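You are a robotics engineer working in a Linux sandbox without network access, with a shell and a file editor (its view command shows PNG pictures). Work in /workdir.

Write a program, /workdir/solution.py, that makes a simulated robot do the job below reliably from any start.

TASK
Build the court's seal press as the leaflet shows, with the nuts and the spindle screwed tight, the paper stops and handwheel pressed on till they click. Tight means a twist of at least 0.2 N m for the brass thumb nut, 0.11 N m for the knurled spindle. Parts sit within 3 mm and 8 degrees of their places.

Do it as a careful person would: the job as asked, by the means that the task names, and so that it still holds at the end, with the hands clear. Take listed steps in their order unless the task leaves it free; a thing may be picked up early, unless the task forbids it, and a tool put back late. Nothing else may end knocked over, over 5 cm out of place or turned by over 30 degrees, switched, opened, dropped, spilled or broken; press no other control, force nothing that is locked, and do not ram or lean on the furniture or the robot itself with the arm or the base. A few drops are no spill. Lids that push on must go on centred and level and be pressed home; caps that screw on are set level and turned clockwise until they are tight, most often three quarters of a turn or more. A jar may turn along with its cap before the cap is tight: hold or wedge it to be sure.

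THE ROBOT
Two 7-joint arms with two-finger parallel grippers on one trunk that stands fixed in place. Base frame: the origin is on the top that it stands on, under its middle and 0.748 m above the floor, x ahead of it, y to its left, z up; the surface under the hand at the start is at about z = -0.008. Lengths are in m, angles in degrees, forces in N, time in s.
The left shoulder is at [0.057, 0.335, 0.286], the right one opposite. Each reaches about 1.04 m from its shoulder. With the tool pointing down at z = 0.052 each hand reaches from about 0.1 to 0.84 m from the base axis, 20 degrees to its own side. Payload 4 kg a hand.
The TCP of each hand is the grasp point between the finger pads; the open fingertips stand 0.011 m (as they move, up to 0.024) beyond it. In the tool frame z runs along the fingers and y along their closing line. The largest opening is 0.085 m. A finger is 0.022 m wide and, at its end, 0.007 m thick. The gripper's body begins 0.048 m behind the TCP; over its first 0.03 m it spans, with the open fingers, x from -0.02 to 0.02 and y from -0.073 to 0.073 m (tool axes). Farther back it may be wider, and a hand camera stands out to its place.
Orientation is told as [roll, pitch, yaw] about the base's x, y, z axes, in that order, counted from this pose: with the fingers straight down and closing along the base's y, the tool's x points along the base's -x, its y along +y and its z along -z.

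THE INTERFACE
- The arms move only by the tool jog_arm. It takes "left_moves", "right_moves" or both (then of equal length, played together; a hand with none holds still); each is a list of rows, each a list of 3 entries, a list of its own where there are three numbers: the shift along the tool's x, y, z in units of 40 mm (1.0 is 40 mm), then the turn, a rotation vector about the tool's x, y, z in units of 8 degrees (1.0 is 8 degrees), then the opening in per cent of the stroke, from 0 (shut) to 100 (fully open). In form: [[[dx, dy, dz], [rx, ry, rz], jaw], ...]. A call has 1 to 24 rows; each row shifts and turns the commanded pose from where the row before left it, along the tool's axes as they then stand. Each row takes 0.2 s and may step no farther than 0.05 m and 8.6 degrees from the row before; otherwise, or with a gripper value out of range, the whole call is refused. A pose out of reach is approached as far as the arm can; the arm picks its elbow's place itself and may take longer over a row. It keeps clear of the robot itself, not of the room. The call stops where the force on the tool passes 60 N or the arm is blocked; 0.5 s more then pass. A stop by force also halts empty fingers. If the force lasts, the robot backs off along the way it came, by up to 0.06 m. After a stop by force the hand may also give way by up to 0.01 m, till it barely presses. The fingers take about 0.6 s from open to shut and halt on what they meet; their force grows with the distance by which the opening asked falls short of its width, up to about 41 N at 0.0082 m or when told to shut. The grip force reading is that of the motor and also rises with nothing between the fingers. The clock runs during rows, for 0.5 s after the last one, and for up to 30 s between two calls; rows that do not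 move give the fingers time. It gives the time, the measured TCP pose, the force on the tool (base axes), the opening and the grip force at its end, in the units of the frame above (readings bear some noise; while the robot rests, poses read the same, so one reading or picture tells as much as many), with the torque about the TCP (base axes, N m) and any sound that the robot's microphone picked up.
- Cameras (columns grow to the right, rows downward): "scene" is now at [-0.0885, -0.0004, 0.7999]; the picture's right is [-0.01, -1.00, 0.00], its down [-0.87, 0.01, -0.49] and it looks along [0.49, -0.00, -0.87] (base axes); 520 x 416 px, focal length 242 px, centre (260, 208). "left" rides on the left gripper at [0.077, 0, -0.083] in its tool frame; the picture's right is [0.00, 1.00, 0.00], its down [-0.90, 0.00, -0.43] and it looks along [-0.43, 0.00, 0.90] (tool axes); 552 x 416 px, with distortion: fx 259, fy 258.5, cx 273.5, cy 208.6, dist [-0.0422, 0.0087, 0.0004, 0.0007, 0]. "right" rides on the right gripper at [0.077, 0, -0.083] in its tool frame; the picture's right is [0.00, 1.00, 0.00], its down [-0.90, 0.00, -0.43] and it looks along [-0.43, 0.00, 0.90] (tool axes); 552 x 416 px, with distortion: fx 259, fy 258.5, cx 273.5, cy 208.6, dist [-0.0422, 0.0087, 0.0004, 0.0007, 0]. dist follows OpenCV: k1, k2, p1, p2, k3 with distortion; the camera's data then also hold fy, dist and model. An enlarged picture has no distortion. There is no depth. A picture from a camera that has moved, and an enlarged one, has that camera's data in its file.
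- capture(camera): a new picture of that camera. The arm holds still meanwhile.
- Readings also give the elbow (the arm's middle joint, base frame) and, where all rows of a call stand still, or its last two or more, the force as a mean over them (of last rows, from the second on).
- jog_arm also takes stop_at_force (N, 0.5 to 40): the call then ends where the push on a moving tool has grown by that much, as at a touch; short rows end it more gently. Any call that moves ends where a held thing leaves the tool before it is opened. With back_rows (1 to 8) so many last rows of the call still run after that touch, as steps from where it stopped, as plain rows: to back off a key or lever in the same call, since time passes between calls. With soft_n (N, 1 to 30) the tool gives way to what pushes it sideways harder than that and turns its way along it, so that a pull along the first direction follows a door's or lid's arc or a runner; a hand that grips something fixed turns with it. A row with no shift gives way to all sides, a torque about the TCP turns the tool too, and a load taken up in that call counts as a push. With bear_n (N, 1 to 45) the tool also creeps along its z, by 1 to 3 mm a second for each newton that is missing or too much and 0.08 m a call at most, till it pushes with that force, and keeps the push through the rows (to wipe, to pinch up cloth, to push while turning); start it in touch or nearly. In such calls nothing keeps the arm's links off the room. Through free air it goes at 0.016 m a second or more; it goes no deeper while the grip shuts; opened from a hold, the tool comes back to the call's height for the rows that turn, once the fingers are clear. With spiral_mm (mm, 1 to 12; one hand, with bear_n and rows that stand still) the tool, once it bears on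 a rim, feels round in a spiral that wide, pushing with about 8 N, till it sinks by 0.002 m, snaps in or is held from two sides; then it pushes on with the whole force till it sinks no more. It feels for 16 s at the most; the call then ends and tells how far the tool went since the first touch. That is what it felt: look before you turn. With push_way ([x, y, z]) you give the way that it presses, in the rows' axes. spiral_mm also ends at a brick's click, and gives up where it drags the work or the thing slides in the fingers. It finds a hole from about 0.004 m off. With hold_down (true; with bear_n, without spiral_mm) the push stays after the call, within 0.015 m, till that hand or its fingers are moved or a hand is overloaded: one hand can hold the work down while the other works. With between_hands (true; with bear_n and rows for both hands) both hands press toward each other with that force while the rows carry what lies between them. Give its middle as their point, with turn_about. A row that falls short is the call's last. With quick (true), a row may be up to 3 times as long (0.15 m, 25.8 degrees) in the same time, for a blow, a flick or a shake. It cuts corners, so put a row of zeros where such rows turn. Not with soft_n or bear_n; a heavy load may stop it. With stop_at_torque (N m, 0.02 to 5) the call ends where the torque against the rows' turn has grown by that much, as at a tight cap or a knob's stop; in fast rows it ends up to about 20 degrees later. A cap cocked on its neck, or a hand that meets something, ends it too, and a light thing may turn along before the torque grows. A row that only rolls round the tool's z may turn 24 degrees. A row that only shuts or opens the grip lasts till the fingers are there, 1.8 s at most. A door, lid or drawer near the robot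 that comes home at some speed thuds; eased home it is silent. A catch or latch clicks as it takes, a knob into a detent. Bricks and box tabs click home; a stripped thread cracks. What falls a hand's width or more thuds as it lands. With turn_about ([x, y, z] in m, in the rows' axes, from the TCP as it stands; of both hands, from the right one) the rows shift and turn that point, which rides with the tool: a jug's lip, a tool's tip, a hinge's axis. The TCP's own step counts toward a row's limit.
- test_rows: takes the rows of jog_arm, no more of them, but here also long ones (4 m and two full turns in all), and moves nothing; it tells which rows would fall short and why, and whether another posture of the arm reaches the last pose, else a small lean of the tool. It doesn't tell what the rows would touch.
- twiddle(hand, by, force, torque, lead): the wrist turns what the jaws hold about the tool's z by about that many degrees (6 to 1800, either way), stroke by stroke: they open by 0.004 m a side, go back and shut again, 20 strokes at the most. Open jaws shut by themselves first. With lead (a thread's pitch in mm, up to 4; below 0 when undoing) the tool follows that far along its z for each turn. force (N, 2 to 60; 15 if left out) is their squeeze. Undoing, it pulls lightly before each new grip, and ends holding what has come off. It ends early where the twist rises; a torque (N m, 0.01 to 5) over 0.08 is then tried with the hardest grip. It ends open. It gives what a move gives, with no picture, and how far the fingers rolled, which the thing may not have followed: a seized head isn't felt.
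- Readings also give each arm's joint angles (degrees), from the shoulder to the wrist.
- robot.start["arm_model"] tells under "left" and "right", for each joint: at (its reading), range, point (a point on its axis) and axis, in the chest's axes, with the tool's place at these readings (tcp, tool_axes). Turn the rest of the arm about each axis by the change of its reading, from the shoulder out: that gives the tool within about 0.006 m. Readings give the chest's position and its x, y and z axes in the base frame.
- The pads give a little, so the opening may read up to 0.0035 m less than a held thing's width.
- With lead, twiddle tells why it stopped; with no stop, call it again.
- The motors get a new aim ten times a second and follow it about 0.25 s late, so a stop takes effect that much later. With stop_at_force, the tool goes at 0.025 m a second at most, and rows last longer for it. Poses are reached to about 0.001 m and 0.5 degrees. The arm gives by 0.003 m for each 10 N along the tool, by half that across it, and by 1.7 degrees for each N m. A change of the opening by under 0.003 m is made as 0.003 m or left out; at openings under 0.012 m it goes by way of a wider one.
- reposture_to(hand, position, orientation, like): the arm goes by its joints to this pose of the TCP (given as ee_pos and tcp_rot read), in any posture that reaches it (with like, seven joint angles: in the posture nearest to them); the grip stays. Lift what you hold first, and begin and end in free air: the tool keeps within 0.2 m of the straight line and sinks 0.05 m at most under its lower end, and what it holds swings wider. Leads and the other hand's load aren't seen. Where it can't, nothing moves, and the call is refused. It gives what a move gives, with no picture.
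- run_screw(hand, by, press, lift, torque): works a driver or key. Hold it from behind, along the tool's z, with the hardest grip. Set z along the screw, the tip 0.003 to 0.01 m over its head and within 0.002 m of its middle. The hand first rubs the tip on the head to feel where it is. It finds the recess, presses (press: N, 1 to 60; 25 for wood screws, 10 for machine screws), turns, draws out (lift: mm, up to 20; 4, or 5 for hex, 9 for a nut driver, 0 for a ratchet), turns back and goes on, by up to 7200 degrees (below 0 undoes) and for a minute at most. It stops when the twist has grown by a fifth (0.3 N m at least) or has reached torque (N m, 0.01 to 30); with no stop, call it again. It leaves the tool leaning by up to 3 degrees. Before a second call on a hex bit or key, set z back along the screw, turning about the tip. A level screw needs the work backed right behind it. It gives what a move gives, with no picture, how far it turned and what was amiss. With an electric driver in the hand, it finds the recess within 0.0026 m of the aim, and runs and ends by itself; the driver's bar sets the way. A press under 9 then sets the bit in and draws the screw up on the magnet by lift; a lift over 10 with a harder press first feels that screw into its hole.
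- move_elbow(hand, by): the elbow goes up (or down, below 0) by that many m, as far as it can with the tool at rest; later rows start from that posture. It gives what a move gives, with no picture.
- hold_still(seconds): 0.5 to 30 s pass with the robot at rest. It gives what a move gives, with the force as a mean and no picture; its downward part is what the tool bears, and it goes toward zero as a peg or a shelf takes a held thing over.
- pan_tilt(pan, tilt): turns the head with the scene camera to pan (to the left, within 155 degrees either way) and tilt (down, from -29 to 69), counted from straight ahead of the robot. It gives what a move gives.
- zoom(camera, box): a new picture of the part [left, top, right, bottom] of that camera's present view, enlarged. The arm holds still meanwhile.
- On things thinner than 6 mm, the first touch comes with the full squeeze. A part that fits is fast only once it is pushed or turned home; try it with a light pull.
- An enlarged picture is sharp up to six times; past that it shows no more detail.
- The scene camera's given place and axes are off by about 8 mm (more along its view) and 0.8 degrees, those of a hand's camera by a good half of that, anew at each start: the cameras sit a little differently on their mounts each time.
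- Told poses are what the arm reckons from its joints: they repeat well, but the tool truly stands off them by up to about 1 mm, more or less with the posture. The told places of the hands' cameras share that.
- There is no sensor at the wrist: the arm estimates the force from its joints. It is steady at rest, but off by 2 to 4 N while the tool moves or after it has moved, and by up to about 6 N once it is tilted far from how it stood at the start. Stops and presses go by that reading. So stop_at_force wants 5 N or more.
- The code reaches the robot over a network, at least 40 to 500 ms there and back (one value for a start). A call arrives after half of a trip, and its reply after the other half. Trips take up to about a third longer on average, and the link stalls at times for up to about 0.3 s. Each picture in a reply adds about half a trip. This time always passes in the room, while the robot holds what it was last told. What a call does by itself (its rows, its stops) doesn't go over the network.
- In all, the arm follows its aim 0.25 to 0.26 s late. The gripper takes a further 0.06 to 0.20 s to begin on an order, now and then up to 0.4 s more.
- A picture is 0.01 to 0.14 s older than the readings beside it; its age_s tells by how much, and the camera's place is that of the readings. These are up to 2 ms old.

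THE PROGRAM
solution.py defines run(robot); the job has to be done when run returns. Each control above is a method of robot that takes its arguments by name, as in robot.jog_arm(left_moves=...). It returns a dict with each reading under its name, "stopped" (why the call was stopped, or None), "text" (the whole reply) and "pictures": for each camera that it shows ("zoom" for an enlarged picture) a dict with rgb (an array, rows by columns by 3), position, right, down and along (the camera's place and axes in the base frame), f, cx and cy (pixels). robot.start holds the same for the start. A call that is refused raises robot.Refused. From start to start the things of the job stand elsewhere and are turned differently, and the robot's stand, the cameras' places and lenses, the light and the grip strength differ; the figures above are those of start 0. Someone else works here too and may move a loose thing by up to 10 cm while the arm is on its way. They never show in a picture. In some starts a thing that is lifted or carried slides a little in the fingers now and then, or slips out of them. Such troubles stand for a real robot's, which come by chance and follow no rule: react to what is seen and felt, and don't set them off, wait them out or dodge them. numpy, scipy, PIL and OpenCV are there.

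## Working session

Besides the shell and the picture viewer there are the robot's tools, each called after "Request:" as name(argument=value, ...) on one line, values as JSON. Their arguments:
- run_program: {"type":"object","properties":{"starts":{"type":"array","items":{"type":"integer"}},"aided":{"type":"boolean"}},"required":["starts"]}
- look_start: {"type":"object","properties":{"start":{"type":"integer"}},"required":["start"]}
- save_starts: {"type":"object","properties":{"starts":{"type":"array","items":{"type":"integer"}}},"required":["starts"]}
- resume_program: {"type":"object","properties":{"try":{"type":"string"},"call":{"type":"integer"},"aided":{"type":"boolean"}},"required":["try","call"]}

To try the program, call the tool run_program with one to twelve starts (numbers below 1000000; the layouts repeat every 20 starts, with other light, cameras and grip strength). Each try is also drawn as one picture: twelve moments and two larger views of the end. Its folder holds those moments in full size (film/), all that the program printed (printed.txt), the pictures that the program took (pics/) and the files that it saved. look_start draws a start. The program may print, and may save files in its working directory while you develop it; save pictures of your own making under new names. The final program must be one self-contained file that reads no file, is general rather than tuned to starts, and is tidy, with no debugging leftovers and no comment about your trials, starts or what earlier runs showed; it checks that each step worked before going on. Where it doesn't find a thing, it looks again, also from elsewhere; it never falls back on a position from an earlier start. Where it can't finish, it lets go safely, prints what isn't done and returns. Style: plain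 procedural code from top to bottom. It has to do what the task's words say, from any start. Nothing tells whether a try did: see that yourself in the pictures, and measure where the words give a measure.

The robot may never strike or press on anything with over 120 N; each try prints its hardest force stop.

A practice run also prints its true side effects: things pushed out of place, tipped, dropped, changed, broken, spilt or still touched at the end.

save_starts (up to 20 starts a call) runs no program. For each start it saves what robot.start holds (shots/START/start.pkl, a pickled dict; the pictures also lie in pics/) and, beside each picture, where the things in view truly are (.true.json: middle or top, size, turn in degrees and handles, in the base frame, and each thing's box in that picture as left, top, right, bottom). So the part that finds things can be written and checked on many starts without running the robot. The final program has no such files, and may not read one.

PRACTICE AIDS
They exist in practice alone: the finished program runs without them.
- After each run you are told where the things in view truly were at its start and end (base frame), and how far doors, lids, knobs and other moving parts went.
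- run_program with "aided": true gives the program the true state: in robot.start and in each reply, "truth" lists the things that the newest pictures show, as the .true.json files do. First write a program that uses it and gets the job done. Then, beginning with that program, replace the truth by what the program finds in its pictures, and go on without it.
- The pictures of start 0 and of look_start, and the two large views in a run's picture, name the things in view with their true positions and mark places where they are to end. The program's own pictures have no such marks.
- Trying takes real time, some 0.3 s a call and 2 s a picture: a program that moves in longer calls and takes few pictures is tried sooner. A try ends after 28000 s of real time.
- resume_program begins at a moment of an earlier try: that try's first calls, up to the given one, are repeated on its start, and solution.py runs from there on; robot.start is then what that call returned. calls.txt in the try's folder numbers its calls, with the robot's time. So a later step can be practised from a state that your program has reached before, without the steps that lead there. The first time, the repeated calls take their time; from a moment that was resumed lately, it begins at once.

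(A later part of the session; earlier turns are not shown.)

```bash
cd /workdir && cat src/e_motion.py src/f_cameras.py
```

```text
# ---------------------------------------------------------------- moving

UPPER_ARM, FOREARM, WRIST_TO_TCP = 421, 314, 309.5
PARKED_JOINTS = [-8, 12, 0, 95, 0, 73, 38]
TOOL_ZERO = np.diag([-1.0, 1.0, -1.0])


def order(control, **arguments):
    """Calls a control of the robot and keeps its readings."""
    reply = getattr(state["robot"], control)(**arguments)
    state["reading"].update(reply)
    state["clicked"] |= any("heard" in line and ("snap" in line or "click" in line) for line in reply["text"].splitlines())
    return reply


def measured(hand):
    axes = Rotation.from_euler("xyz", state["reading"][hand + "_tcp_rot"], degrees=True).as_matrix()
    return frame(1000 * np.array(state["reading"][hand + "_ee_pos"]), axes @ TOOL_ZERO)


def opening(hand):
    return 1000 * state["reading"][hand + "_opening"]


def force(hand):
    return np.array(state["reading"][hand + "_contact_force"])


def hand_solids(hand):
    """The hand's fingers as they now stand, as shapes with poses."""
    shape, pose = pads(opening(hand))
    return [(fingers(opening(hand)), measured(hand)), (shape, measured(hand) @ pose)]


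def shoulder(hand):
    return np.array([60, 335 * SIDE[hand], 286])


def elbow(hand):
    return 1000 * np.array(state["reading"][hand + "_elbow"])


def wrist(pose):
    return pose[:3, 3] - WRIST_TO_TCP * pose[:3, 2]


def arm_solids(hand):
    """The whole arm as it now stands, with the gap that the other arm keeps from it, as shapes with poses."""
    joints = [shoulder(hand) * (1, 1, 0), shoulder(hand), elbow(hand), wrist(measured(hand))]
    links = [([rod(80, 0, length(end - start))], frame(start, leaning(heading(end - start), angle_between(unit(end - start), Z))))
             for start, end in zip(joints, joints[1:])]
    return [*links, (PALM, measured(hand)), *hand_solids(hand)]


def highest_elbow(hand, wrist_point):
    span = wrist_point - shoulder(hand)
    reach, along = length(span), unit(span)
    near = np.clip((UPPER_ARM ** 2 + reach ** 2 - FOREARM ** 2) / (2 * reach), 1 - UPPER_ARM, UPPER_ARM - 1)
    return shoulder(hand) + near * along + np.sqrt(UPPER_ARM ** 2 - near ** 2) * unit(Z - along[2] * along)


def forearm_axes(hand, wrist_point):
    """For an arm with its elbow up: axes with z along the forearm and x towards the shoulder's side."""
    span, along = wrist_point - shoulder(hand), unit(wrist_point - highest_elbow(hand, wrist_point))
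    inward = unit((span @ along) * along - span)
    return np.c_[inward, np.cross(along, inward), along]


def posture(hand, pose):
    """For an arm with its elbow up: the forearm's twist, the wrist's bend and its roll."""
    local = forearm_axes(hand, wrist(pose)).T @ pose[:3, :3]
    return heading(local[:, 2]), angle_between(local[2], Z), heading(local[2])


def leeways(hand, pose):
    """How far a pose keeps from each limit: those of the arm's joints, the other arm's stand and the side walls."""
    twist, bend, roll = posture(hand, pose)
    reach = length(wrist(pose) - shoulder(hand))
    apart = min(length((point - shoulder(OTHER[hand]))[:2]) for point in (pose[:3, 3], wrist(pose)))
    aside = carry(inverse(state["press"]), highest_elbow(hand, wrist(pose)))[0]
    return np.array([reach - 256, 712 - reach, bend - 18, 108 - bend, 152 - abs(roll), 125 - abs(twist),
                     apart - 205, 500 - abs(aside)])


def reachable(hand, pose, grace=0):
    return leeways(hand, pose).min() > -grace


def way_between(hand, start, end, spacing=np.inf):
    """Poses along a straight way, turning the way round that the wrist's roll allows."""
    swing = np.cross(start[:3, 2], end[:3, 2])
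    swing = unit(swing) * angle_between(start[:3, 2], end[:3, 2])
    twist = turn_vector((spin(swing) @ start[:3, :3]).T @ end[:3, :3])[2]
    if abs(twist) > 15 or length(end[:3, 3] - start[:3, 3]) > 100:
        roll = posture(hand, start)[2] - posture(hand, end)[2]
        twist = roll + wrapped(twist - roll)
    count = int(max(np.hypot(length(swing), twist) / min(spacing, 60), length(end[:3, 3] - start[:3, 3]) / spacing)) + 1
    return [frame(start[:3, 3] + share * (end[:3, 3] - start[:3, 3]),
                  spin(share * swing) @ start[:3, :3] @ spin(Z * share * twist))
            for share in np.arange(1, count + 1) / count]


def arc_between(hand, start, end):
    """Poses along a way on which the wrist swings round the shoulder and its joints turn evenly."""
    ends, poses = [], []
    for pose in (start, end):
        span = wrist(pose) - shoulder(hand)
        ends.append([length(span[:2]), span[2], heading(span), *posture(hand, pose)])
    for out, up, azimuth, twist, bend, roll in np.linspace(*ends, 9)[1:]:
        point = shoulder(hand) + spin(Z * azimuth) @ (out, 0, up)
        poses.append(frame(point, forearm_axes(hand, point) @ leaning(twist, bend)) @ turn(Z, 180 - roll) @ shift(z=WRIST_TO_TCP))
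    return poses


def rows_through(hand, poses, step):
    """Rows of at most step mm from the present aim through the poses."""
    rows, here = [], state[hand]["aim"]
    for pose in poses:
        change = difference(pose, here)
        count = max(1, int(np.ceil(max(length(change[:3]) / step, length(change[3:]) / 8.4))))
        for _ in range(count):
            local = here[:3, :3].T @ change.reshape(2, 3).T / count
            rows.append([(local[:, 0] / 40).tolist(), (local[:, 1] / 8).tolist(), state[hand]["jaw"]])
            here = nudged(here, change / count)
    return rows


def resting_rows(hand, count):
    return [[[0, 0, 0], [0, 0, 0], state[hand]["jaw"]]] * count


def forget_aim(hand):
    state[hand].update(aim=measured(hand), samples=1)


def trim_aim(hand):
    """The arm scatters round its aim, so the reckoned aim is drawn only gently towards each reading."""
    arm = state[hand]
    error = difference(measured(hand), arm["aim"])
    arm["samples"] = min(arm["samples"] + 1, 4)
    arm["aim"] = nudged(arm["aim"], error / arm["samples"])


def go(hand, *poses, step=45, free=True, **options):
    """Moves through the poses and gives the last reply. In free air, a move that falls short fails."""
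    way = [state[hand]["aim"]]
    for pose in poses:
        way += way_between(hand, way[-1], pose)
    rows = rows_through(hand, way[1:], step) + resting_rows(hand, 2 * free)
    for first in range(0, len(rows), 24):
        reply = order("jog_arm", **{hand + "_moves": rows[first:first + 24]}, **options)
        if reply["stopped"]:
            break
    state[hand]["aim"] = way[-1]
    error = difference(measured(hand), way[-1])
    if reply["stopped"] or (free and (length(error[:3]) > 3 or length(error[3:]) > 2)):
        print("short", hand, error.round(1), reply["stopped"])  #DBG
        forget_aim(hand)
        if free and reply["stopped"]:
            raise Failed(reply["stopped"])
        if free and (length(error[:3]) > 8 or length(error[3:]) > 4):
            raise Stuck(f"the {hand} arm cannot follow its way")
    elif free:
        trim_aim(hand)
    return reply


def set_jaws(hand, width):
    state[hand]["jaw"] = float(np.clip(100 * width / STROKE, 0, 100))
    order("jog_arm", **{hand + "_moves": resting_rows(hand, 1)})


def lift_elbow(hand):
    order("move_elbow", hand=hand, by=0.3)
    forget_aim(hand)


def wind_back(hand):
    """Rolls the wrist back against the clock and lifts the elbow, with the tool otherwise at rest."""
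    roll = -50 - SIDE[hand] * state["reading"][hand + "_joint angles"][6]
    order("jog_arm", **{hand + "_moves": [[[0, 0, 0], [0, 0, roll / 128], state[hand]["jaw"]]] * 16})
    lift_elbow(hand)


def parking(hand):
    return frame((450, 385 * SIDE[hand], 330), downward(-30 * SIDE[hand]))


def unwind(hand):
    """Brings the arm by its joints into its usual posture, elbow up, at its parking place."""
    pose = parking(hand)
    order("reposture_to", hand=hand, position=(pose[:3, 3] / 1000).tolist(), like=PARKED_JOINTS,
          orientation=Rotation.from_matrix(pose[:3, :3] @ TOOL_ZERO).as_euler("xyz", degrees=True).tolist())
    order("jog_arm", **{hand + "_moves": [[[0, 0, -0.1], [0, 0, 0], state[hand]["jaw"]]] + resting_rows(hand, 2)})
    forget_aim(hand)
    print("unwind", hand, difference(measured(hand), pose).round(1), state["reading"][hand + "_joint angles"])  #DBG


# ---------------------------------------------------------------- cameras

def told_pose(picture):
    axes = Rotation.from_matrix(np.array([picture["right"], picture["down"], picture["along"]]).T).as_matrix()
    return frame(1000 * np.array(picture["position"]), axes)


def enlarged(camera, camera_pose, point, radius):
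    """An enlarged picture that shows at least radius round a point, where the camera's field allows."""
    whole = state["lenses"][camera]
    size = np.array(whole["rgb"].shape[1::-1])
    local = carry(inverse(camera_pose), point)
    half = size / 2 * np.clip(2 * whole["f"] * radius / local[2] / size[1], 1 / 6, 0.99)
    middle = np.clip((whole["cx"], whole["cy"]) + whole["f"] * local[:2] / local[2], half, size - half)
    return order("zoom", camera=camera, box=np.r_[middle - half, middle + half].tolist())["pictures"]["zoom"]


def hand_view(hand, point, radius, blockers=()):
    """A hand camera's view of a point; it also holds the tool's pose at that moment."""
    arm = state[hand]
    picture = enlarged(hand, measured(hand) @ arm["mount"], point, radius)
    tool = told_pose(picture) @ inverse(arm["told mount"])
    view = make_view(picture, tool @ arm["mount"], [*hand_solids(hand), *blockers])
    view["tool"] = tool
    if "mat" in arm:
        view["mat"] = arm["mat"]
    return view


def scene_view(point, radius):
    head = state["scene"]
    view = make_view(enlarged("scene", head["pose"], point, radius), head["pose"])
    if "mat" in head:
        view["mat"] = head["mat"]
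    return view


def mat_colour(views, press):
    """The colour of the well lit mat round the press."""
    spots = [(x, y, 0) for x in range(-110, 111, 5) for y in range(-90, 91, 5) if abs(x) > 92 or abs(y) > 62]
    colours = []
    for view in views:
        pixels = project(view, carry(press, spots)).astype(int)
        pixels = pixels[inside(view, pixels)]
        colours.append(view["rgb"][pixels[:, 1], pixels[:, 0]])
    colours = np.concatenate(colours).astype(float)
    return np.median(colours[colours[:, 1] >= np.percentile(colours[:, 1], 30)], axis=0)


def best_fit(shape, attitudes, view, middle, half, grain, slack):
    """The best fitting pose of a large, plain shape, with its support and covariance."""
    matches = rough_matches(shape, attitudes, view, middle, half, grain)
    return max((fit(shape, pose, [view], slack, 2 * grain) for _, pose in matches[:4]), key=lambda result: result[1])


def find_board():
    """Finds the board with the head's camera; its error is taken out once the hands have seen the press."""
    state["scene"] = {"pose": told_pose(order("capture", camera="scene")["pictures"]["scene"])}
    middle = np.array([320.0, 0, 0])
    view = scene_view(middle, 420)
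    attitudes = [turn(Z, yaw) for yaw in range(-115, -64)]
    pose, support, _ = best_fit(BOARD + MAT + PLATE, attitudes, view, middle, 180, 3, [30, 30, 15, 1, 1, 3])
    if support < 0.3:
        raise Failed("the board is not in sight")
    state["scene"].update(mat=mat_colour([view], pose), press=pose)
    state["press"] = frame(pose[:3, 3], spin(Z * heading(pose[:3, 0])))


def solve_mount(hand, press_views, finger_views):
    """Sets the camera's mount and the press so that all views agree."""
    arm, press, sights = state[hand], state["press"], []
    for view in press_views:
        view["pose"] = view["tool"] @ arm["mount"]
        seen, _, spread = fit(PLATE + RODS, view["pose"] @ view["press"], [view], [5] * 3 + [2] * 3, 1)
        sights.append((view, seen, spread + np.diag([0.25] * 3 + [0.06] * 3) ** 2, None))
    for view in finger_views:
        view["pose"] = view["tool"] @ arm["mount"]
        shape, place = pads(view["opening"])
        seen, _, spread = max((fit(shape, view["tool"] @ shift(z=z) @ place, [view], [1] * 3 + [0.2] * 3, 0.7)
                               for z in np.arange(-3, 4)), key=lambda result: result[1])
        sights.append((view, seen, spread + np.diag([0.15] * 3 + [0.3] * 3) ** 2, place))

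    def misfits(change):
        mount, errors = nudged(arm["mount"], change[:6]), [change[9:11] / 0.05, change[:3] / 10]
        for view, seen, spread, place in sights:
            expected = nudged(press, change[6:]) if place is None else view["tool"] @ place
            error = difference(view["tool"] @ mount @ inverse(view["pose"]) @ seen, expected)
            errors.append(np.linalg.solve(np.linalg.cholesky(spread), error))
        return np.concatenate(errors)

    change = least_squares(misfits, np.zeros(12), loss="soft_l1").x
    arm["mount"], state["press"] = nudged(arm["mount"], change[:6]), nudged(press, change[6:] * (1, 1, 1, 0, 0, 1))
    print(hand, "mount", difference(arm["mount"], arm["told mount"]).round(2), "press", state["press"][:3, 3].round(2), round(heading(state["press"][:3, 0]), 2), "worst", np.abs(misfits(np.r_[np.zeros(6), change[6:]])).max().round(1))  #DBG


def calibrate(hand):
    """Works out where the hand's camera sits and where the press stands, from views of it and of the fingers."""
    arm, press = state[hand], state["press"]
    towards_robot = heading(-press[:3, 1])
    views, finger_views = [], []
    for azimuth, tilt, height, width in ((30, 0, 190, 50), (0, 0, 145, 22), (0, 25, 155, 85), (90, 0, 150, 85),
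                                         (150, 0, 150, 85), (210, 0, 150, 85), (270, 0, 150, 85)):
        axes = downward(towards_robot + azimuth * SIDE[hand], tilt)
        pose = frame(press[:3, 3] - height * axes[:, 2], axes)
        if not reachable(hand, pose):
            continue
        arm["jaw"] = 100 * width / STROKE
        go(hand, pose)
        if width < 85:
            finger_views.append(hand_view(hand, carry(pose, Z * 8), 34) | {"blockers": [], "opening": opening(hand)})
        view = hand_view(hand, carry(press, Z * 35), 85 if views else 120)
        attitudes = [shift(z=press[2, 3] + rise) @ turn(Z, heading(press[:3, 0]) + yaw)
                     for rise in ((0,) if views else (-24, -12, 0, 12, 24)) for yaw in (-2, 0, 2)]
        seen, support, _ = best_fit(PLATE, attitudes, view, press[:3, 3], 25 if views else 60, 1.2, [20] * 3 + [1, 1, 3])
        print(hand, "press", round(support, 2), difference(seen, press).round(2))  #DBG
        if support > 0.4:
            views.append(view | {"press": inverse(view["pose"]) @ seen})
            press = frame(seen[:3, 3], spin(Z * heading(seen[:3, 0])))
    if len(views) < 3:
        raise Failed(f"the {hand} camera does not make out the press")
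    state["press"] = press
    solve_mount(hand, views, [])
    solve_mount(hand, views, finger_views)
    arm["level"], arm["mat"] = state["press"][2, 3], mat_colour(views, state["press"])


def survey():
    """Pictures of the whole board and its surroundings from the head's camera, set right by the board itself."""
    head = state["scene"]
    seen = head.pop("press", state["press"])
    views = [scene_view(carry(seen, (x, y, 0)), 130) for x in (-280, 0, 280) for y in (-85, 115)]
    seen, support, _ = fit(BOARD + MAT + HOLDERS + PLATE + RODS, seen, views, [10, 10, 10, 1, 1, 1], 2)
    correction = state["press"] @ inverse(seen)
    print("survey", round(support, 2), difference(state["press"], seen).round(2))  #DBG
    head["pose"] = correction @ head["pose"]
    for view in views:
        view["pose"] = head["pose"]
    if "leaflet" not in state:
        state["leaflet"] = max((fit(LEAFLET[:1], state["press"] @ shift(x) @ LEAFLET_PLACE, views, [10, 0, 0, 0, 0, 0], 4,
                                    axes=state["press"][:3, :3]) for x in range(-40, 41, 10)), key=lambda result: result[1])[0]
    return views


def get_ready(robot):
    state.clear()
    state.update(robot=robot, reading=dict(robot.start), lenses=robot.start["pictures"], dice=np.random.default_rng(0),
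                 built=[], mirages=[], clicked=False,
                 parts=[{"name": name, "pose": None, "hand": None, "tries": 0} for name, _, _ in STEPS])
    for hand in HANDS:
        mount = inverse(measured(hand)) @ told_pose(robot.start["pictures"][hand])
        state[hand] = {"mount": mount, "told mount": mount, "jaw": 100.0, "way out": None, "whim": 0}
        forget_aim(hand)
    for hand in HANDS:
        here = measured(hand)
        go(hand, frame((min(here[0, 3], 380), here[1, 3], max(here[2, 3], 350)), here[:3, :3]), free=False)
        unwind(hand)
    find_board()
    for hand in HANDS:
        calibrate(hand)
        go(hand, shift(z=60) @ state[hand]["aim"], parking(hand))
```

```bash
cd /workdir && cat src/h_planning.py
```

```text
# ---------------------------------------------------------------- planning grasps and ways

GRIP_DEPTHS = {"paper stop": 12, "counter die": 6, "seal die": 20, "black pillar": 11, "guide bar": 9,
               "brass pillar": 14, "bridge": 11, "thumb nut": 10, "spindle": 10, "handwheel": 10}


def surroundings(part=None):
    return [(GROUND + WALLS, state["press"]), (MAST, frame())] + furniture() + other_parts(part)


def obstacles(hand, part=None):
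    """All that the hand has to keep clear of, but for one part."""
    return surroundings(part) + arm_solids(OTHER[hand])


def nearby(things, point, reach):
    """The things, cut down to their solids within reach of a point."""
    near = [([solid for solid in shape if clearance([point], [([solid], pose)], reach)[0] < reach], pose) for shape, pose in things]
    return [(shape, pose) for shape, pose in near if shape]


@lru_cache
def hand_points(width):
    """Points on the fingertips and on the rest of the hand, in the tool's frame."""
    shape, pose = pads(width)
    return np.r_[carry(pose, skin(shape, 3.5)), skin(fingers(width)[::2], 5)], skin(fingers(width)[1::2] + PALM, 9)


def room(tool, width, things):
    """The gap between the hand and the things; the coarser bulk of the hand counts as somewhat larger."""
    tips, bulk = hand_points(round(width))
    gap = clearance(carry(tool, tips), things).min()
    return gap if gap < 0 else min(gap, clearance(carry(tool, bulk), things).min() - 4)


def strain(hand, tool):
    """How awkward a pose is for the arm; infinite unless the pose and the way up from it are in reach."""
    if not all(reachable(hand, shift(z=rise) @ tool) for rise in (0, 60, 120)):
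        return np.inf
    tightness = ramp(leeways(hand, tool), np.array([34, 312, 12, 18, 50, 55, 40, 120]), 0)
    return (tightness @ (0.2, 0.6, 0.2, 0.3, 0.4, 0.4, 0.2, 0.5) + abs(posture(hand, tool)[2]) / 2000
            + np.sum(state[hand]["whim"] * (tool[:3, :3] + 1)))


def vary_plans(mishaps):
    """Gives each arm a random liking for some poses, so that a plan that keeps failing gives way to others."""
    for hand in HANDS:
        state[hand]["whim"] = state["dice"].normal(0, 0.08 * np.clip(mishaps - 1, 0, 6), (3, 3))


def handle(name):
    """The piece by which a part is held while it is fitted."""
    return SHAPES[name][name == "seal die"]


def firmness(points):
    """How many of the points, told from the middle of the fingertips, lie well within the pads."""
    beyond = np.c_[np.abs(points[:, 0]) - PAD_WIDE / 2, points[:, 2]] + 5
    return ramp(5 - length(np.maximum(beyond, 0)) - np.minimum(beyond.max(axis=1), 0), 0, 3).sum()


def holds(name, axes, down):
    """Good ways to hold a part with these axes and this way down in the tool's frame: (cost, route, its place, width)."""
    slant, top = angle_between(axes[:, 2], -Z), top_of(handle(name))
    endwise, surface, found = abs(axes[1, 2]) > 0.9, skin(SHAPES[name], 2), {}
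    for solid in SHAPES[name][:1 + (name in ("paper stop", "seal die", "spindle") and not endwise)]:
        middle, half, width = solid["middle"], solid["half"], 2 * solid["half"][1]
        if endwise:
            middle, width = Z * (surface[:, 2].min() + surface[:, 2].max()) / 2, np.ptp(surface[:, 2])
        spine = np.outer(np.arange(0.5 - half[2], half[2]), axes[:, 2])
        tips = hand_points(round(width))[0] - Z * tip_reach(width)
        above_ground = ((surface - middle) @ axes.T @ down).max() - (tips @ down).max() - 1.3
        for aside in range(-30, 31, 6) if name in BARS and slant < 3 else (0, *range(-15, 16, 2)):
            deepest = min((above_ground + aside * down[0]) / down[2], GRIP_DEPTHS[name] - half[2] if slant < 3 else 12)
            for depth in np.arange(deepest, -14, -1.5):
                place = np.array([aside, 0, -depth])
                firm = firmness(spine + place * (name not in BARS or slant >= 3, 1, 1))
                free = top - middle[2] - ((tips - place) @ axes[:, 2]).max()
                if slant < 3 and solid is handle(name) and (name in BARS or not aside):
                    route, cost = "ready", 0
                elif free > 8.5 and not endwise and name not in BARS:
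                    route, cost, firm = "pass on", 1, min(firm, free - 3)
                else:
                    rest = next((tilt for tilt in RESTING_TILTS[name] if abs(slant - tilt) < 55), 180)
                    route, cost = "set down", 2 + rest / 40 + (rest > 0) * ((slant - rest) / 100) ** 2
                if firm > 3.5:
                    cost += 3 / firm + 0.006 * abs(aside) - 0.002 * depth
                    entry = (cost, route, place + Z * tip_reach(width) - axes @ middle, width)
                    found.setdefault((route, width, aside), []).append(entry)
    return [entry for entries in found.values() for entry in sorted(entries, key=lambda entry: entry[0])[:5]]


def approaches(name, pose):
    """Tool axes whose closing line is level and meets the part squarely."""
    tilt = min(lean(pose), 180 - lean(pose))
    if name in BARS:
        azimuths = heading(pose[:3, 0]) + np.array([0, 180])
    elif tilt < 1:
        azimuths = np.arange(0, 360, 15)
    else:
        azimuths = heading(pose[:3, 2]) + np.arange(0, 360, 90 if tilt > 89 else 180)
    for azimuth in azimuths:
        towards = pose[:3, 2] @ spin(Z * azimuth)
        square = -heading(towards[[2, 0]]) if abs(towards[1]) < 0.9 else 0
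        for tilt in np.arange(square % 7.5 - 60, 56, 7.5):
            yield downward(azimuth, tilt)


def plan_grasp(part, hands=HANDS):
    """The cheapest grasp that is in reach and touches nothing else."""
    name, options, known = part["name"], [], {}
    for pose in [part["pose"], part["pose"] @ turn(X, 180)][:1 + (name in EITHER_WAY_UP)]:
        for axes in approaches(name, pose):
            local = axes.T @ pose[:3, :3]
            key = tuple(np.r_[local[:, 2], axes[2]].round(2))
            for hand in hands:
                effort = strain(hand, frame(pose[:3, 3] - 20 * axes[:, 2], axes)) + 0.008 * angle_between(axes[:, 2], -Z)
                if effort < np.inf:
                    known[key] = known[key] if key in known else holds(name, local, -axes[2])
                    options += [(effort + cost, hand, pose, axes, *hold) for cost, *hold in known[key]]
    things, best = {hand: nearby(obstacles(hand, part), part["pose"][:3, 3], 250) for hand in hands}, {"cost": np.inf}
    for cost, hand, pose, axes, route, place, width in sorted(options, key=lambda option: option[0]):
        if cost > best["cost"]:
            break
        tool = frame(pose[:3, 3] - axes @ place, axes)
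        for wide in (width + 12, width + 6):
            cost += 0.1 * (wide < width + 12)
            if cost < best["cost"] and room(tool, width, things[hand]) > 0.6 and room(tool, wide, things[hand]) > 0.6:
                total = cost + 0.4 * ramp(room(shift(z=4) @ tool, wide, things[hand]), 4.8, 0.6)
                if total < best["cost"] and room(tool, width + 5, [(SHAPES[name], pose)]) > 1.2:
                    best = {"cost": total, "hand": hand, "route": route, "tool": tool, "hold": inverse(tool) @ pose,
                            "width": width, "wide": wide}
    if "tool" not in best:
        raise Failed(f"there is no room to grasp the {name}")
    return best


def poses_for(hand, part, wanted, turns):
    """Yields the costs and tool poses that hold the part at a wanted pose turned about the vertical, with room to let go."""
    things = nearby(obstacles(hand, part), wanted[:3, 3], 380)
    for angle in turns:
        tool = nudged(wanted, np.r_[0, 0, 0, Z * angle]) @ inverse(part["hold"])
        if strain(hand, tool) < np.inf and room(tool, part["wide"], things) > 0:
            cramped = ramp(room(shift(z=6) @ tool, part["wide"], things), 7, 0)
            blind = screened([wanted[:3, 3] + Z * 15], carry(tool, state[hand]["mount"][:3, 3]), [(RODS, state["press"])], 9)[0]
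            yield strain(hand, tool) + cramped + 0.3 * blind, tool


def cheapest(options):
    """The pose of the least cost among pairs of both, or None."""
    return min(options, key=lambda option: option[0], default=(np.inf, None))[1]


def plan_way(hand, goal, part=None):
    """Poses that lead up, across and down to the goal, clear of everything, also with a part in the hand."""
    start, things = state[hand]["aim"], obstacles(hand, part)
    load = carry(part["hold"], skin(SHAPES[part["name"]], 8)) if part else np.zeros((1, 3))
    width = max(opening(hand), state[hand]["jaw"] * STROKE / 100)

    def passable(poses, margin):
        samples = poses[:1] + [pose for pair in zip(poses, poses[1:]) for pose in way_between(hand, *pair, 15)]
        return all(reachable(hand, pose, 6) for pose in samples) and all(
            min(room(pose, width, things), clearance(carry(pose, load), things).min()) > margin for pose in samples)

    for margin in (12, 2):
        for height in (0, 110, 140, 170, 200, 240, 320):
            first, last = (shift(z=max(height - pose[2, 3], 0)) @ pose for pose in (start, goal))
            for across in (way_between(hand, first, last), arc_between(hand, first, last)):
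                if passable([first, *across], margin):
                    return [first, *across, goal]
    raise Stuck(f"the {hand} hand finds no clear way")


def plan_viewpoint(hand, point, other_eyes=(), distance=110):
    """A handy pose from which the hand's camera sees a point, from another side than the other eyes do."""
    things, options = nearby(obstacles(hand), point, distance + 240), []
    screens = [(shape, pose) for shape, pose in things if clearance([point], [(shape, pose)])[0] > 0]
    for azimuth in range(0, 360, 20):
        for tilt in (0, -15, 15, 30, 45, -30, -45):
            axes = downward(azimuth, tilt)
            tool = frame(point - distance * axes[:, 2], axes)
            eye = carry(tool, state[hand]["mount"][:3, 3])
            cost = strain(hand, tool) + 0.01 * abs(tilt) + 0.002 * length(difference(tool, state[hand]["aim"])[3:])
            cost += sum(2 * ramp(angle_between(unit(eye - point), unit(other - point)), 28, 0) for other in other_eyes)
            cost += screened([point], eye, screens, 3)[0]
            options.append((cost, tool))
    for cost, tool in sorted(options, key=lambda option: option[0]):
        if cost < np.inf and room(tool, STROKE, things) > 13:
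            return tool
    raise Failed(f"the {hand} hand cannot get a look")
```

```bash
cd /workdir && cat src/i_handling.py
```

```text
# ---------------------------------------------------------------- taking a part up and turning it upright

def free_arm(hand):
    """Lifts an arm that cannot get on, and brings it back into its usual posture."""
    lift_elbow(hand)
    go(hand, shift(z=max(260 - measured(hand)[2, 3], 10)) @ measured(hand), step=20, free=False)
    if measured(hand)[2, 3] > 200:
        unwind(hand)
    forget_aim(hand)


def follow(hand, way, step):
    """Goes along a way and keeps the elbow up. It wanders while a slanting tool turns, so that is done in stages."""
    leg = []
    for pose in way:
        leg.append(pose)
        here = state[hand]["aim"]
        if pose is way[-1] or (min(lean(here), lean(pose)) < 145 and length(difference(pose, here)[3:]) > 40):
            go(hand, *leg, step=step)
            leg = []
            if length(elbow(hand) - highest_elbow(hand, wrist(pose))) > 100:
                lift_elbow(hand)


def travel(hand, goal, part=None):
    """Moves to a pose in free air, round whatever is in the way."""
    step = 30 if part else 45
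    try:
        follow(hand, plan_way(hand, goal, part), step)
    except Stuck:
        print("stuck", hand)  #DBG
        free_arm(hand)
        follow(hand, plan_way(hand, goal, part), step)


def approach(hand, start, goal, part=None):
    """Travels to a start in free air, which is also the way out again, and goes on straight."""
    travel(hand, start, part)
    state[hand]["way out"] = start
    go(hand, goal, step=20)


def withdraw(hand):
    way_out, state[hand]["way out"] = state[hand]["way out"], None
    if way_out is not None:
        go(hand, way_out, step=15)


def let_go(part):
    hand, part["hand"] = part["hand"], None
    set_jaws(hand, part["wide"])
    withdraw(hand)


def park(hand):
    if length(difference(state[hand]["aim"], parking(hand))) > 10:
        travel(hand, parking(hand))
        if np.abs(np.subtract(state["reading"][hand + "_joint angles"], PARKED_JOINTS)).max() > 60:
            unwind(hand)


def look_over():
    """Checks from the head's camera that the loose parts lie where they did, and searches for those that do not."""
    for hand in HANDS:
        park(hand)
    views = survey()
    for part in state["parts"]:
        if part["pose"] is not None:
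            view = best_view(views, part["pose"][:3, 3])
            pose, support, _ = fit(SHAPES[part["name"]], part["pose"], [view], [2, 2, 0.3, 0.5, 0.5, 3], 1.5)
            score = merit(part["name"], pose, [view], support)
            if score < 0.7 * part["merit"]:
                print("lost", part["name"], round(score, 2), round(part["merit"], 2))  #DBG
                part["pose"] = None
    search(views)


def astray(name):
    return any(part["name"] == name and part["pose"] is None for part in state["parts"])


def look_further(name):
    """Searches beyond the board with the head's camera, then with the hands' cameras where the head cannot see."""
    press, views = state["press"], []
    search([scene_view(carry(press, (x, y, 0)), 130) for x in range(-520, 521, 260) for y in (-260, -85, 115, 290)
            if abs(x) > 300 or abs(y) > 200], 0.33)
    for x, y in ((0, 70), (-90, 0), (90, 0), (0, -60), *((x, y) for x in (-230, 230, -430, 430) for y in (170, 0, -170))):
        if not astray(name):
            return
        point = carry(press, (x, y, 0))
        hand = min(HANDS, key=lambda hand: length(point - shoulder(hand)))
        state[hand]["jaw"] = 100.0
        try:
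            park(OTHER[hand])
            travel(hand, plan_viewpoint(hand, point, distance=200))
        except Failed:
            continue
        views.append(hand_view(hand, point, 130, furniture()))
        search(views[-1:], 0.45)
    search(views)


def close_view(hand, part):
    """The hand camera's view of a loose part."""
    point = part["pose"][:3, 3]
    screens = nearby(furniture() + other_parts(part) + [(BOARD, shift(z=-2) @ state["press"])], point, 90)
    return hand_view(hand, point, extent(SHAPES[part["name"]]) + 18, screens)


def pattern_shows(pose, view):
    """Above 0 where the view shows the inner ring of the counter die's pattern on the pose's top face."""
    dips = []
    for radius in (6.7, 8.2, 9.7):
        pixels = project(view, carry(pose, circle(Z * top_of(handle("counter die")), radius, 1)[0]))
        dips.append(np.log(cv2.remap(view["rgb"], pixels[None].astype(np.float32), None, cv2.INTER_LINEAR)[..., 0] + 10.0).mean())
    facing = unit(view["pose"][:3, 3] - pose[:3, 3]) @ pose[:3, 2]
    return ramp(facing, 0.1, 0.6) * ((dips[0] + dips[2]) / 2 - dips[1] - 0.025)


def inspect(hand, part):
    """Measures a loose part from two sides. Gives the small shift between the part's pose and where this hand sees it."""
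    name, point, views = part["name"], part["pose"][:3, 3], []
    state[hand]["jaw"] = 100.0
    for _ in range(2):
        travel(hand, plan_viewpoint(hand, point, [view["pose"][:3, 3] for view in views]))
        views.append(close_view(hand, part))
    guesses = [part["pose"]] + [pose for view in views for _, _, pose in sightings_at(name, view, point, 12)]
    fits = [fit(SHAPES[name], pose, views, [4, 4, 4, 8, 8, 8], 3) for pose in guesses]
    score, pose = max(((merit(name, pose, views, support), pose) for pose, support, _ in fits), key=lambda result: result[0])
    print("inspect", hand, name, round(score, 2), "lean", round(lean(pose), 1), "moved", (pose - part["pose"])[:3, 3], "settle", (pose - settled(name, pose))[:3, 3], truth_error(name, pose))  #DBG
    sketch(views, [(SHAPES[name], pose)], f"{name} {score:.2f}")  #DBG
    if score < 0.25:
        part["pose"] = None
        state["mirages"].append((name, point))
        raise Failed(f"the {name} is not where it was seen")
    if name == "counter die":
        print("pattern", [round(pattern_shows(pose, view), 3) for view in views])  #DBG
        pose = max(pose, pose @ turn(X, 180), key=lambda way_up: sum(pattern_shows(way_up, view) for view in views))
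    part["pose"] = settled(name, pose)
    return (pose - part["pose"])[:3, 3]


def pick_up(part):
    """Grasps and lifts a loose part. Gives the hand and what has to follow."""
    name = part["name"]
    try:
        looking = plan_grasp(part)["hand"]
    except Failed:
        looking = "left" if part["pose"][1, 3] > 0 else "right"
    offset = inspect(looking, part)
    grasp = plan_grasp(part)
    hand, tool, pose = grasp["hand"], shift(*offset) @ grasp["tool"], shift(*offset) @ part["pose"]
    print("grasp", {k: v for k, v in grasp.items() if k not in ("tool", "hold")}, grasp["hold"][:3, 2:].T.ravel(), "tilt", round(180 - lean(tool)))  #DBG
    park(OTHER[hand])
    state[hand]["jaw"] = 100 * grasp["wide"] / STROKE
    rise = np.ptp(carry(pose, skin(SHAPES[name], 10))[:, 2]) + 6
    approach(hand, shift(z=rise + 30) @ tool, shift(z=rise) @ tool)
    view = close_view(hand, part)
    seen, support, _ = fit(SHAPES[name], pose, [view], [2, 2, 0.1, 0.1, 0.1, 2], 1.5)
    print("last look", round(support, 2), difference(seen, pose))  #DBG
    sketch([view], [(SHAPES[name], seen)], f"last {support:.2f}")  #DBG
    if support < 0.25 or length(difference(seen, pose)) > 4:
        raise Failed(f"the {name} has moved")
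    tool = shift(*(seen - pose)[:3, 3]) @ tool
    go(hand, tool, step=5, free=False, stop_at_force=10)
    if (measured(hand) - tool)[2, 3] > 2.5:
        raise Failed(f"the fingers met something on their way to the {name}")
    set_jaws(hand, 0)
    part.update(pose=None, hand=hand, hold=grasp["hold"], width=grasp["width"], wide=grasp["wide"])
    if not gripped(part):
        let_go(part)
        raise Failed(f"the fingers missed the {name}")
    withdraw(hand)
    measure_hold(part)
    return grasp["route"]


def gripped(part):
    return -3.6 < opening(part["hand"]) - part["width"] < 2


def crosswise_support(shape, pose, view):
    """The share of a held shape's edges that a hand's view bears out, leaving out those that run along the pads' own."""
    _, pixels, normals, weights = outline(shape, pose, view, 0.5, view["blockers"])
    if len(pixels) < 8:
        return 0.0
    offsets, profiles = edge_profiles(view, pixels, normals, 4)
    weights = weights * normals[:, 1] ** 2 * inside(view, pixels)
    return weights @ (profiles * np.exp(-0.5 * (offsets / 1.5) ** 2)).max(axis=1) / (weights.sum() + 10)


def held_pose(part, tool, view, play):
    """Where a view shows a held part; it may have slid down or swung between the pads."""
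    shape, down = SHAPES[part["name"]], unit(-tool[2, :3] * (1, 0, 1))

    def fitted(slide, swing):
        pose, _, _ = fit(shape, tool @ nudged(part["hold"], np.r_[slide * down, swing * Y]), [view],
                         [1.5 * play, play, 1.5, play, 3, play], 1 + 1.5 * play, axes=tool[:3, :3] @ np.c_[np.cross(Y, down), Y, down])
        change = difference(inverse(tool) @ pose, part["hold"])
        return crosswise_support(shape, pose, view) - 0.012 * length([*change[:3], change[4] / 2]), pose

    support, pose = max((fitted(slide, swing) for slide in range(0, 13, 3) for swing in (0, -8, 8)), key=lambda result: result[0])
    print("hold" if play < 1 else "passing", round(support, 2), difference(inverse(tool) @ pose, part["hold"]), "o", opening(part["hand"]), truth_error(part["name"], pose))  #DBG
    sketch([view], [(shape, pose)], f"{'hold' if play < 1 else 'pass'} {support:.2f}")  #DBG
    if support < 0.22 or not gripped(part):
        raise Failed(f"the {part['name']} has slipped")
    return pose


def measure_hold(part, screens=()):
    hand = part["hand"]
    view = hand_view(hand, (measured(hand) @ part["hold"])[:3, 3], extent(SHAPES[part["name"]]) + 16, screens)
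    part["hold"] = inverse(view["tool"]) @ held_pose(part, view["tool"], view, 0.3)


def taking_pose(part):
    """Where the other hand takes a held part by its top, in the frame of the hand that holds it."""
    name = part["name"]
    solid, axis = handle(name), part["hold"][:3, 2]
    width, top = 2 * solid["half"][1], top_of(solid)
    free = top - carry(inverse(part["hold"]), hand_points(round(part["width"]))[0])[:, 2].max()
    place = carry(part["hold"], Z * (top - min(free - 1.5, GRIP_DEPTHS[name]) + tip_reach(width)))
    outward = unit(np.cross(Y, axis)) * np.sign(np.cross(Y, axis) @ (Z - 0.1 * X))
    if free < 6:
        raise Failed(f"too little of the {name} stands out of the fingers")
    return frame(place, np.c_[outward, np.cross(outward, axis), -axis])


def plan_passing(part):
    """The pose in which the hand holds the part out to the other: low and beside the press, in case it falls."""
    giver, taker, taking = part["hand"], OTHER[part["hand"]], taking_pose(part)
    things, options = surroundings(), []
    attitudes = [downward(azimuth, tilt) for azimuth in range(0, 360, 15) for tilt in range(-90, 91, 10)]
    attitudes = [axes for axes in attitudes if SIDE[giver] * (axes @ (taking[:3, 2] - Z))[1] > 0]
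    for point in [(x, y, z) for x in (300, 380) for y in range(-180, 181, 90) for z in (130, 190, 260)]:
        risk = 0.6 * ramp(length(point[:2] - state["press"][:2, 3]), 180, 90) + 0.002 * point[2]
        risk += 0.0003 * length(point - measured(giver)[:3, 3])
        for axes in attitudes:
            giving = frame(point, axes)
            if reachable(giver, giving @ shift(z=-70)) and reachable(taker, giving @ taking @ shift(z=-80)):
                options.append((risk + strain(giver, giving) + strain(taker, giving @ taking), giving))
    for cost, giving in sorted(options, key=lambda option: option[0]):
        tools = [tool @ shift(z=back) for tool in (giving, giving @ taking) for back in (0, -70)]
        if cost < np.inf and all(room(tool, STROKE, things) > 15 for tool in tools):
            print("passing at", giving[:3, 2:].T.ravel(), (giving @ taking)[:3, 2], round(cost, 2))  #DBG
            return giving
    raise Failed(f"the {part['name']} cannot be passed on")


def pass_on(part):
    """Passes the part to the other hand, which takes it from its top."""
    name, giver, taker = part["name"], part["hand"], OTHER[part["hand"]]
    shape, width = SHAPES[name], 2 * handle(name)["half"][1]
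    travel(giver, plan_passing(part), part)
    measure_hold(part)
    hold = inverse(taking_pose(part)) @ part["hold"]
    pose = measured(giver) @ part["hold"]
    state[taker]["jaw"] = 100 * (width + 14) / STROKE
    approach(taker, pose @ inverse(hold) @ shift(z=-80), pose @ inverse(hold) @ shift(z=-25))
    view = hand_view(taker, pose[:3, 3], extent(shape) + 12, hand_solids(giver))
    seen = held_pose(part, measured(giver), view, 1)
    go(taker, seen @ inverse(hold), step=5, free=False, stop_at_force=10)
    if length(difference(measured(taker), seen @ inverse(hold))[:3]) > 3:
        raise Failed(f"the other hand does not reach the {name}")
    set_jaws(taker, 0)
    set_jaws(giver, part["width"] + 16)
    part.update(hand=taker, hold=hold, width=width, wide=width + 10)
    state[taker]["way out"], state[giver]["way out"] = None, state[giver]["aim"] @ shift(z=-70)
    withdraw(giver)
    park(giver)
    measure_hold(part)


def ways_to_rest(part):
    """Yields poses on the ground that the present hold allows: upright first, at last just as the part hangs."""
    tilts, hold = np.arange(-60, 60.1, 0.5), part["hold"]
    leans = np.array([lean(frame(axes=downward(0, tilt)) @ hold) for tilt in tilts])
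    best = [np.argmin(np.abs(leans - rest) + 0.03 * np.abs(tilts))
            for rest in RESTING_TILTS[part["name"]] if np.abs(leans - rest).min() < 2]
    tips = carry(inverse(hold), hand_points(round(part["width"]))[0])
    for tilt in (*tilts[best], 0):
        resting = frame(axes=downward(0, tilt) @ hold[:3, :3])
        lowest = min(carry(resting, skin(SHAPES[part["name"]], 2))[:, 2].min(), carry(resting, tips)[:, 2].min() - 0.8)
        yield shift(z=-lowest) @ resting


def regrasp_cost(pose):
    """How awkward it is to come at a lying part from the side of its top."""
    if lean(pose) < 45:
        return 0
    tools = [frame(pose[:3, 3], downward(heading(way * pose[:3, 2]), -40 * way)) for way in (-1, 1)]
    return min(1.5, *(strain(hand, tool) for hand in HANDS for tool in tools))


def set_down(part):
    """Puts the part on a free spot of the mat where it is easy to grasp."""
    name, hand, press = part["name"], part["hand"], state["press"]
    spots = carry(press, [(x, y, 0) for x in range(-280, 281, 10) for y in range(-90, 91, 10)])
    gaps = clearance(spots + Z * 3, furniture() + other_parts(part), extent(SHAPES[name]) + 30)
    efforts = [strain(hand, frame(spot + Z * 30, downward(heading(spot - shoulder(hand))))) for spot in spots]
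    spots = spots[np.argsort(np.array(efforts) - 0.05 * gaps)][:60:5]
    for resting in ways_to_rest(part):
        tool = cheapest((cost + 0.03 * rank + regrasp_cost(tool @ part["hold"]), tool) for rank, spot in enumerate(spots)
                        for cost, tool in poses_for(hand, part, shift(*spot) @ resting, range(0, 360, 20)))
        if tool is not None:
            print("set down", tool[:3, 2:].T.ravel(), "lean", round(lean(resting)))  #DBG
            approach(hand, shift(z=60) @ tool, shift(z=14) @ tool, part)
            go(hand, shift(z=-0.3) @ tool, step=2, free=False, stop_at_force=7)
            part.update(pose=settled(name, measured(hand) @ part["hold"]), merit=0.4)
            let_go(part)
            return
    raise Failed(f"there is no room to put the {name} down")


def fetch(name, goal):
    """Brings a part of that name into a hand that holds it from its top."""
    look_over()
    if astray(name):
        look_further(name)
    parts = [part for part in state["parts"] if part["name"] == name and part["pose"] is not None]
    if not parts:
        raise Failed(f"the {name} is not to be found")
    part = min(parts, key=lambda part: length(part["pose"][:3, 3] - goal) / 300 - part["merit"] + part["tries"] // 3)
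    part["tries"] += 1
    for _ in range(4):
        route = pick_up(part)
        if route == "pass on":
            pass_on(part)
        if route != "set down":
            return part
        set_down(part)
    raise Failed(f"the {name} cannot be turned upright")


def recover():
    """After a mishap: backs the hands out and puts down what they still hold."""
    for part in state["parts"]:
        if part["hand"] and opening(part["hand"]) < 2:
            let_go(part)
    for hand in HANDS:
        withdraw(hand)
    for part in state["parts"]:
        if part["hand"]:
            park(OTHER[part["hand"]])
            set_down(part)
```

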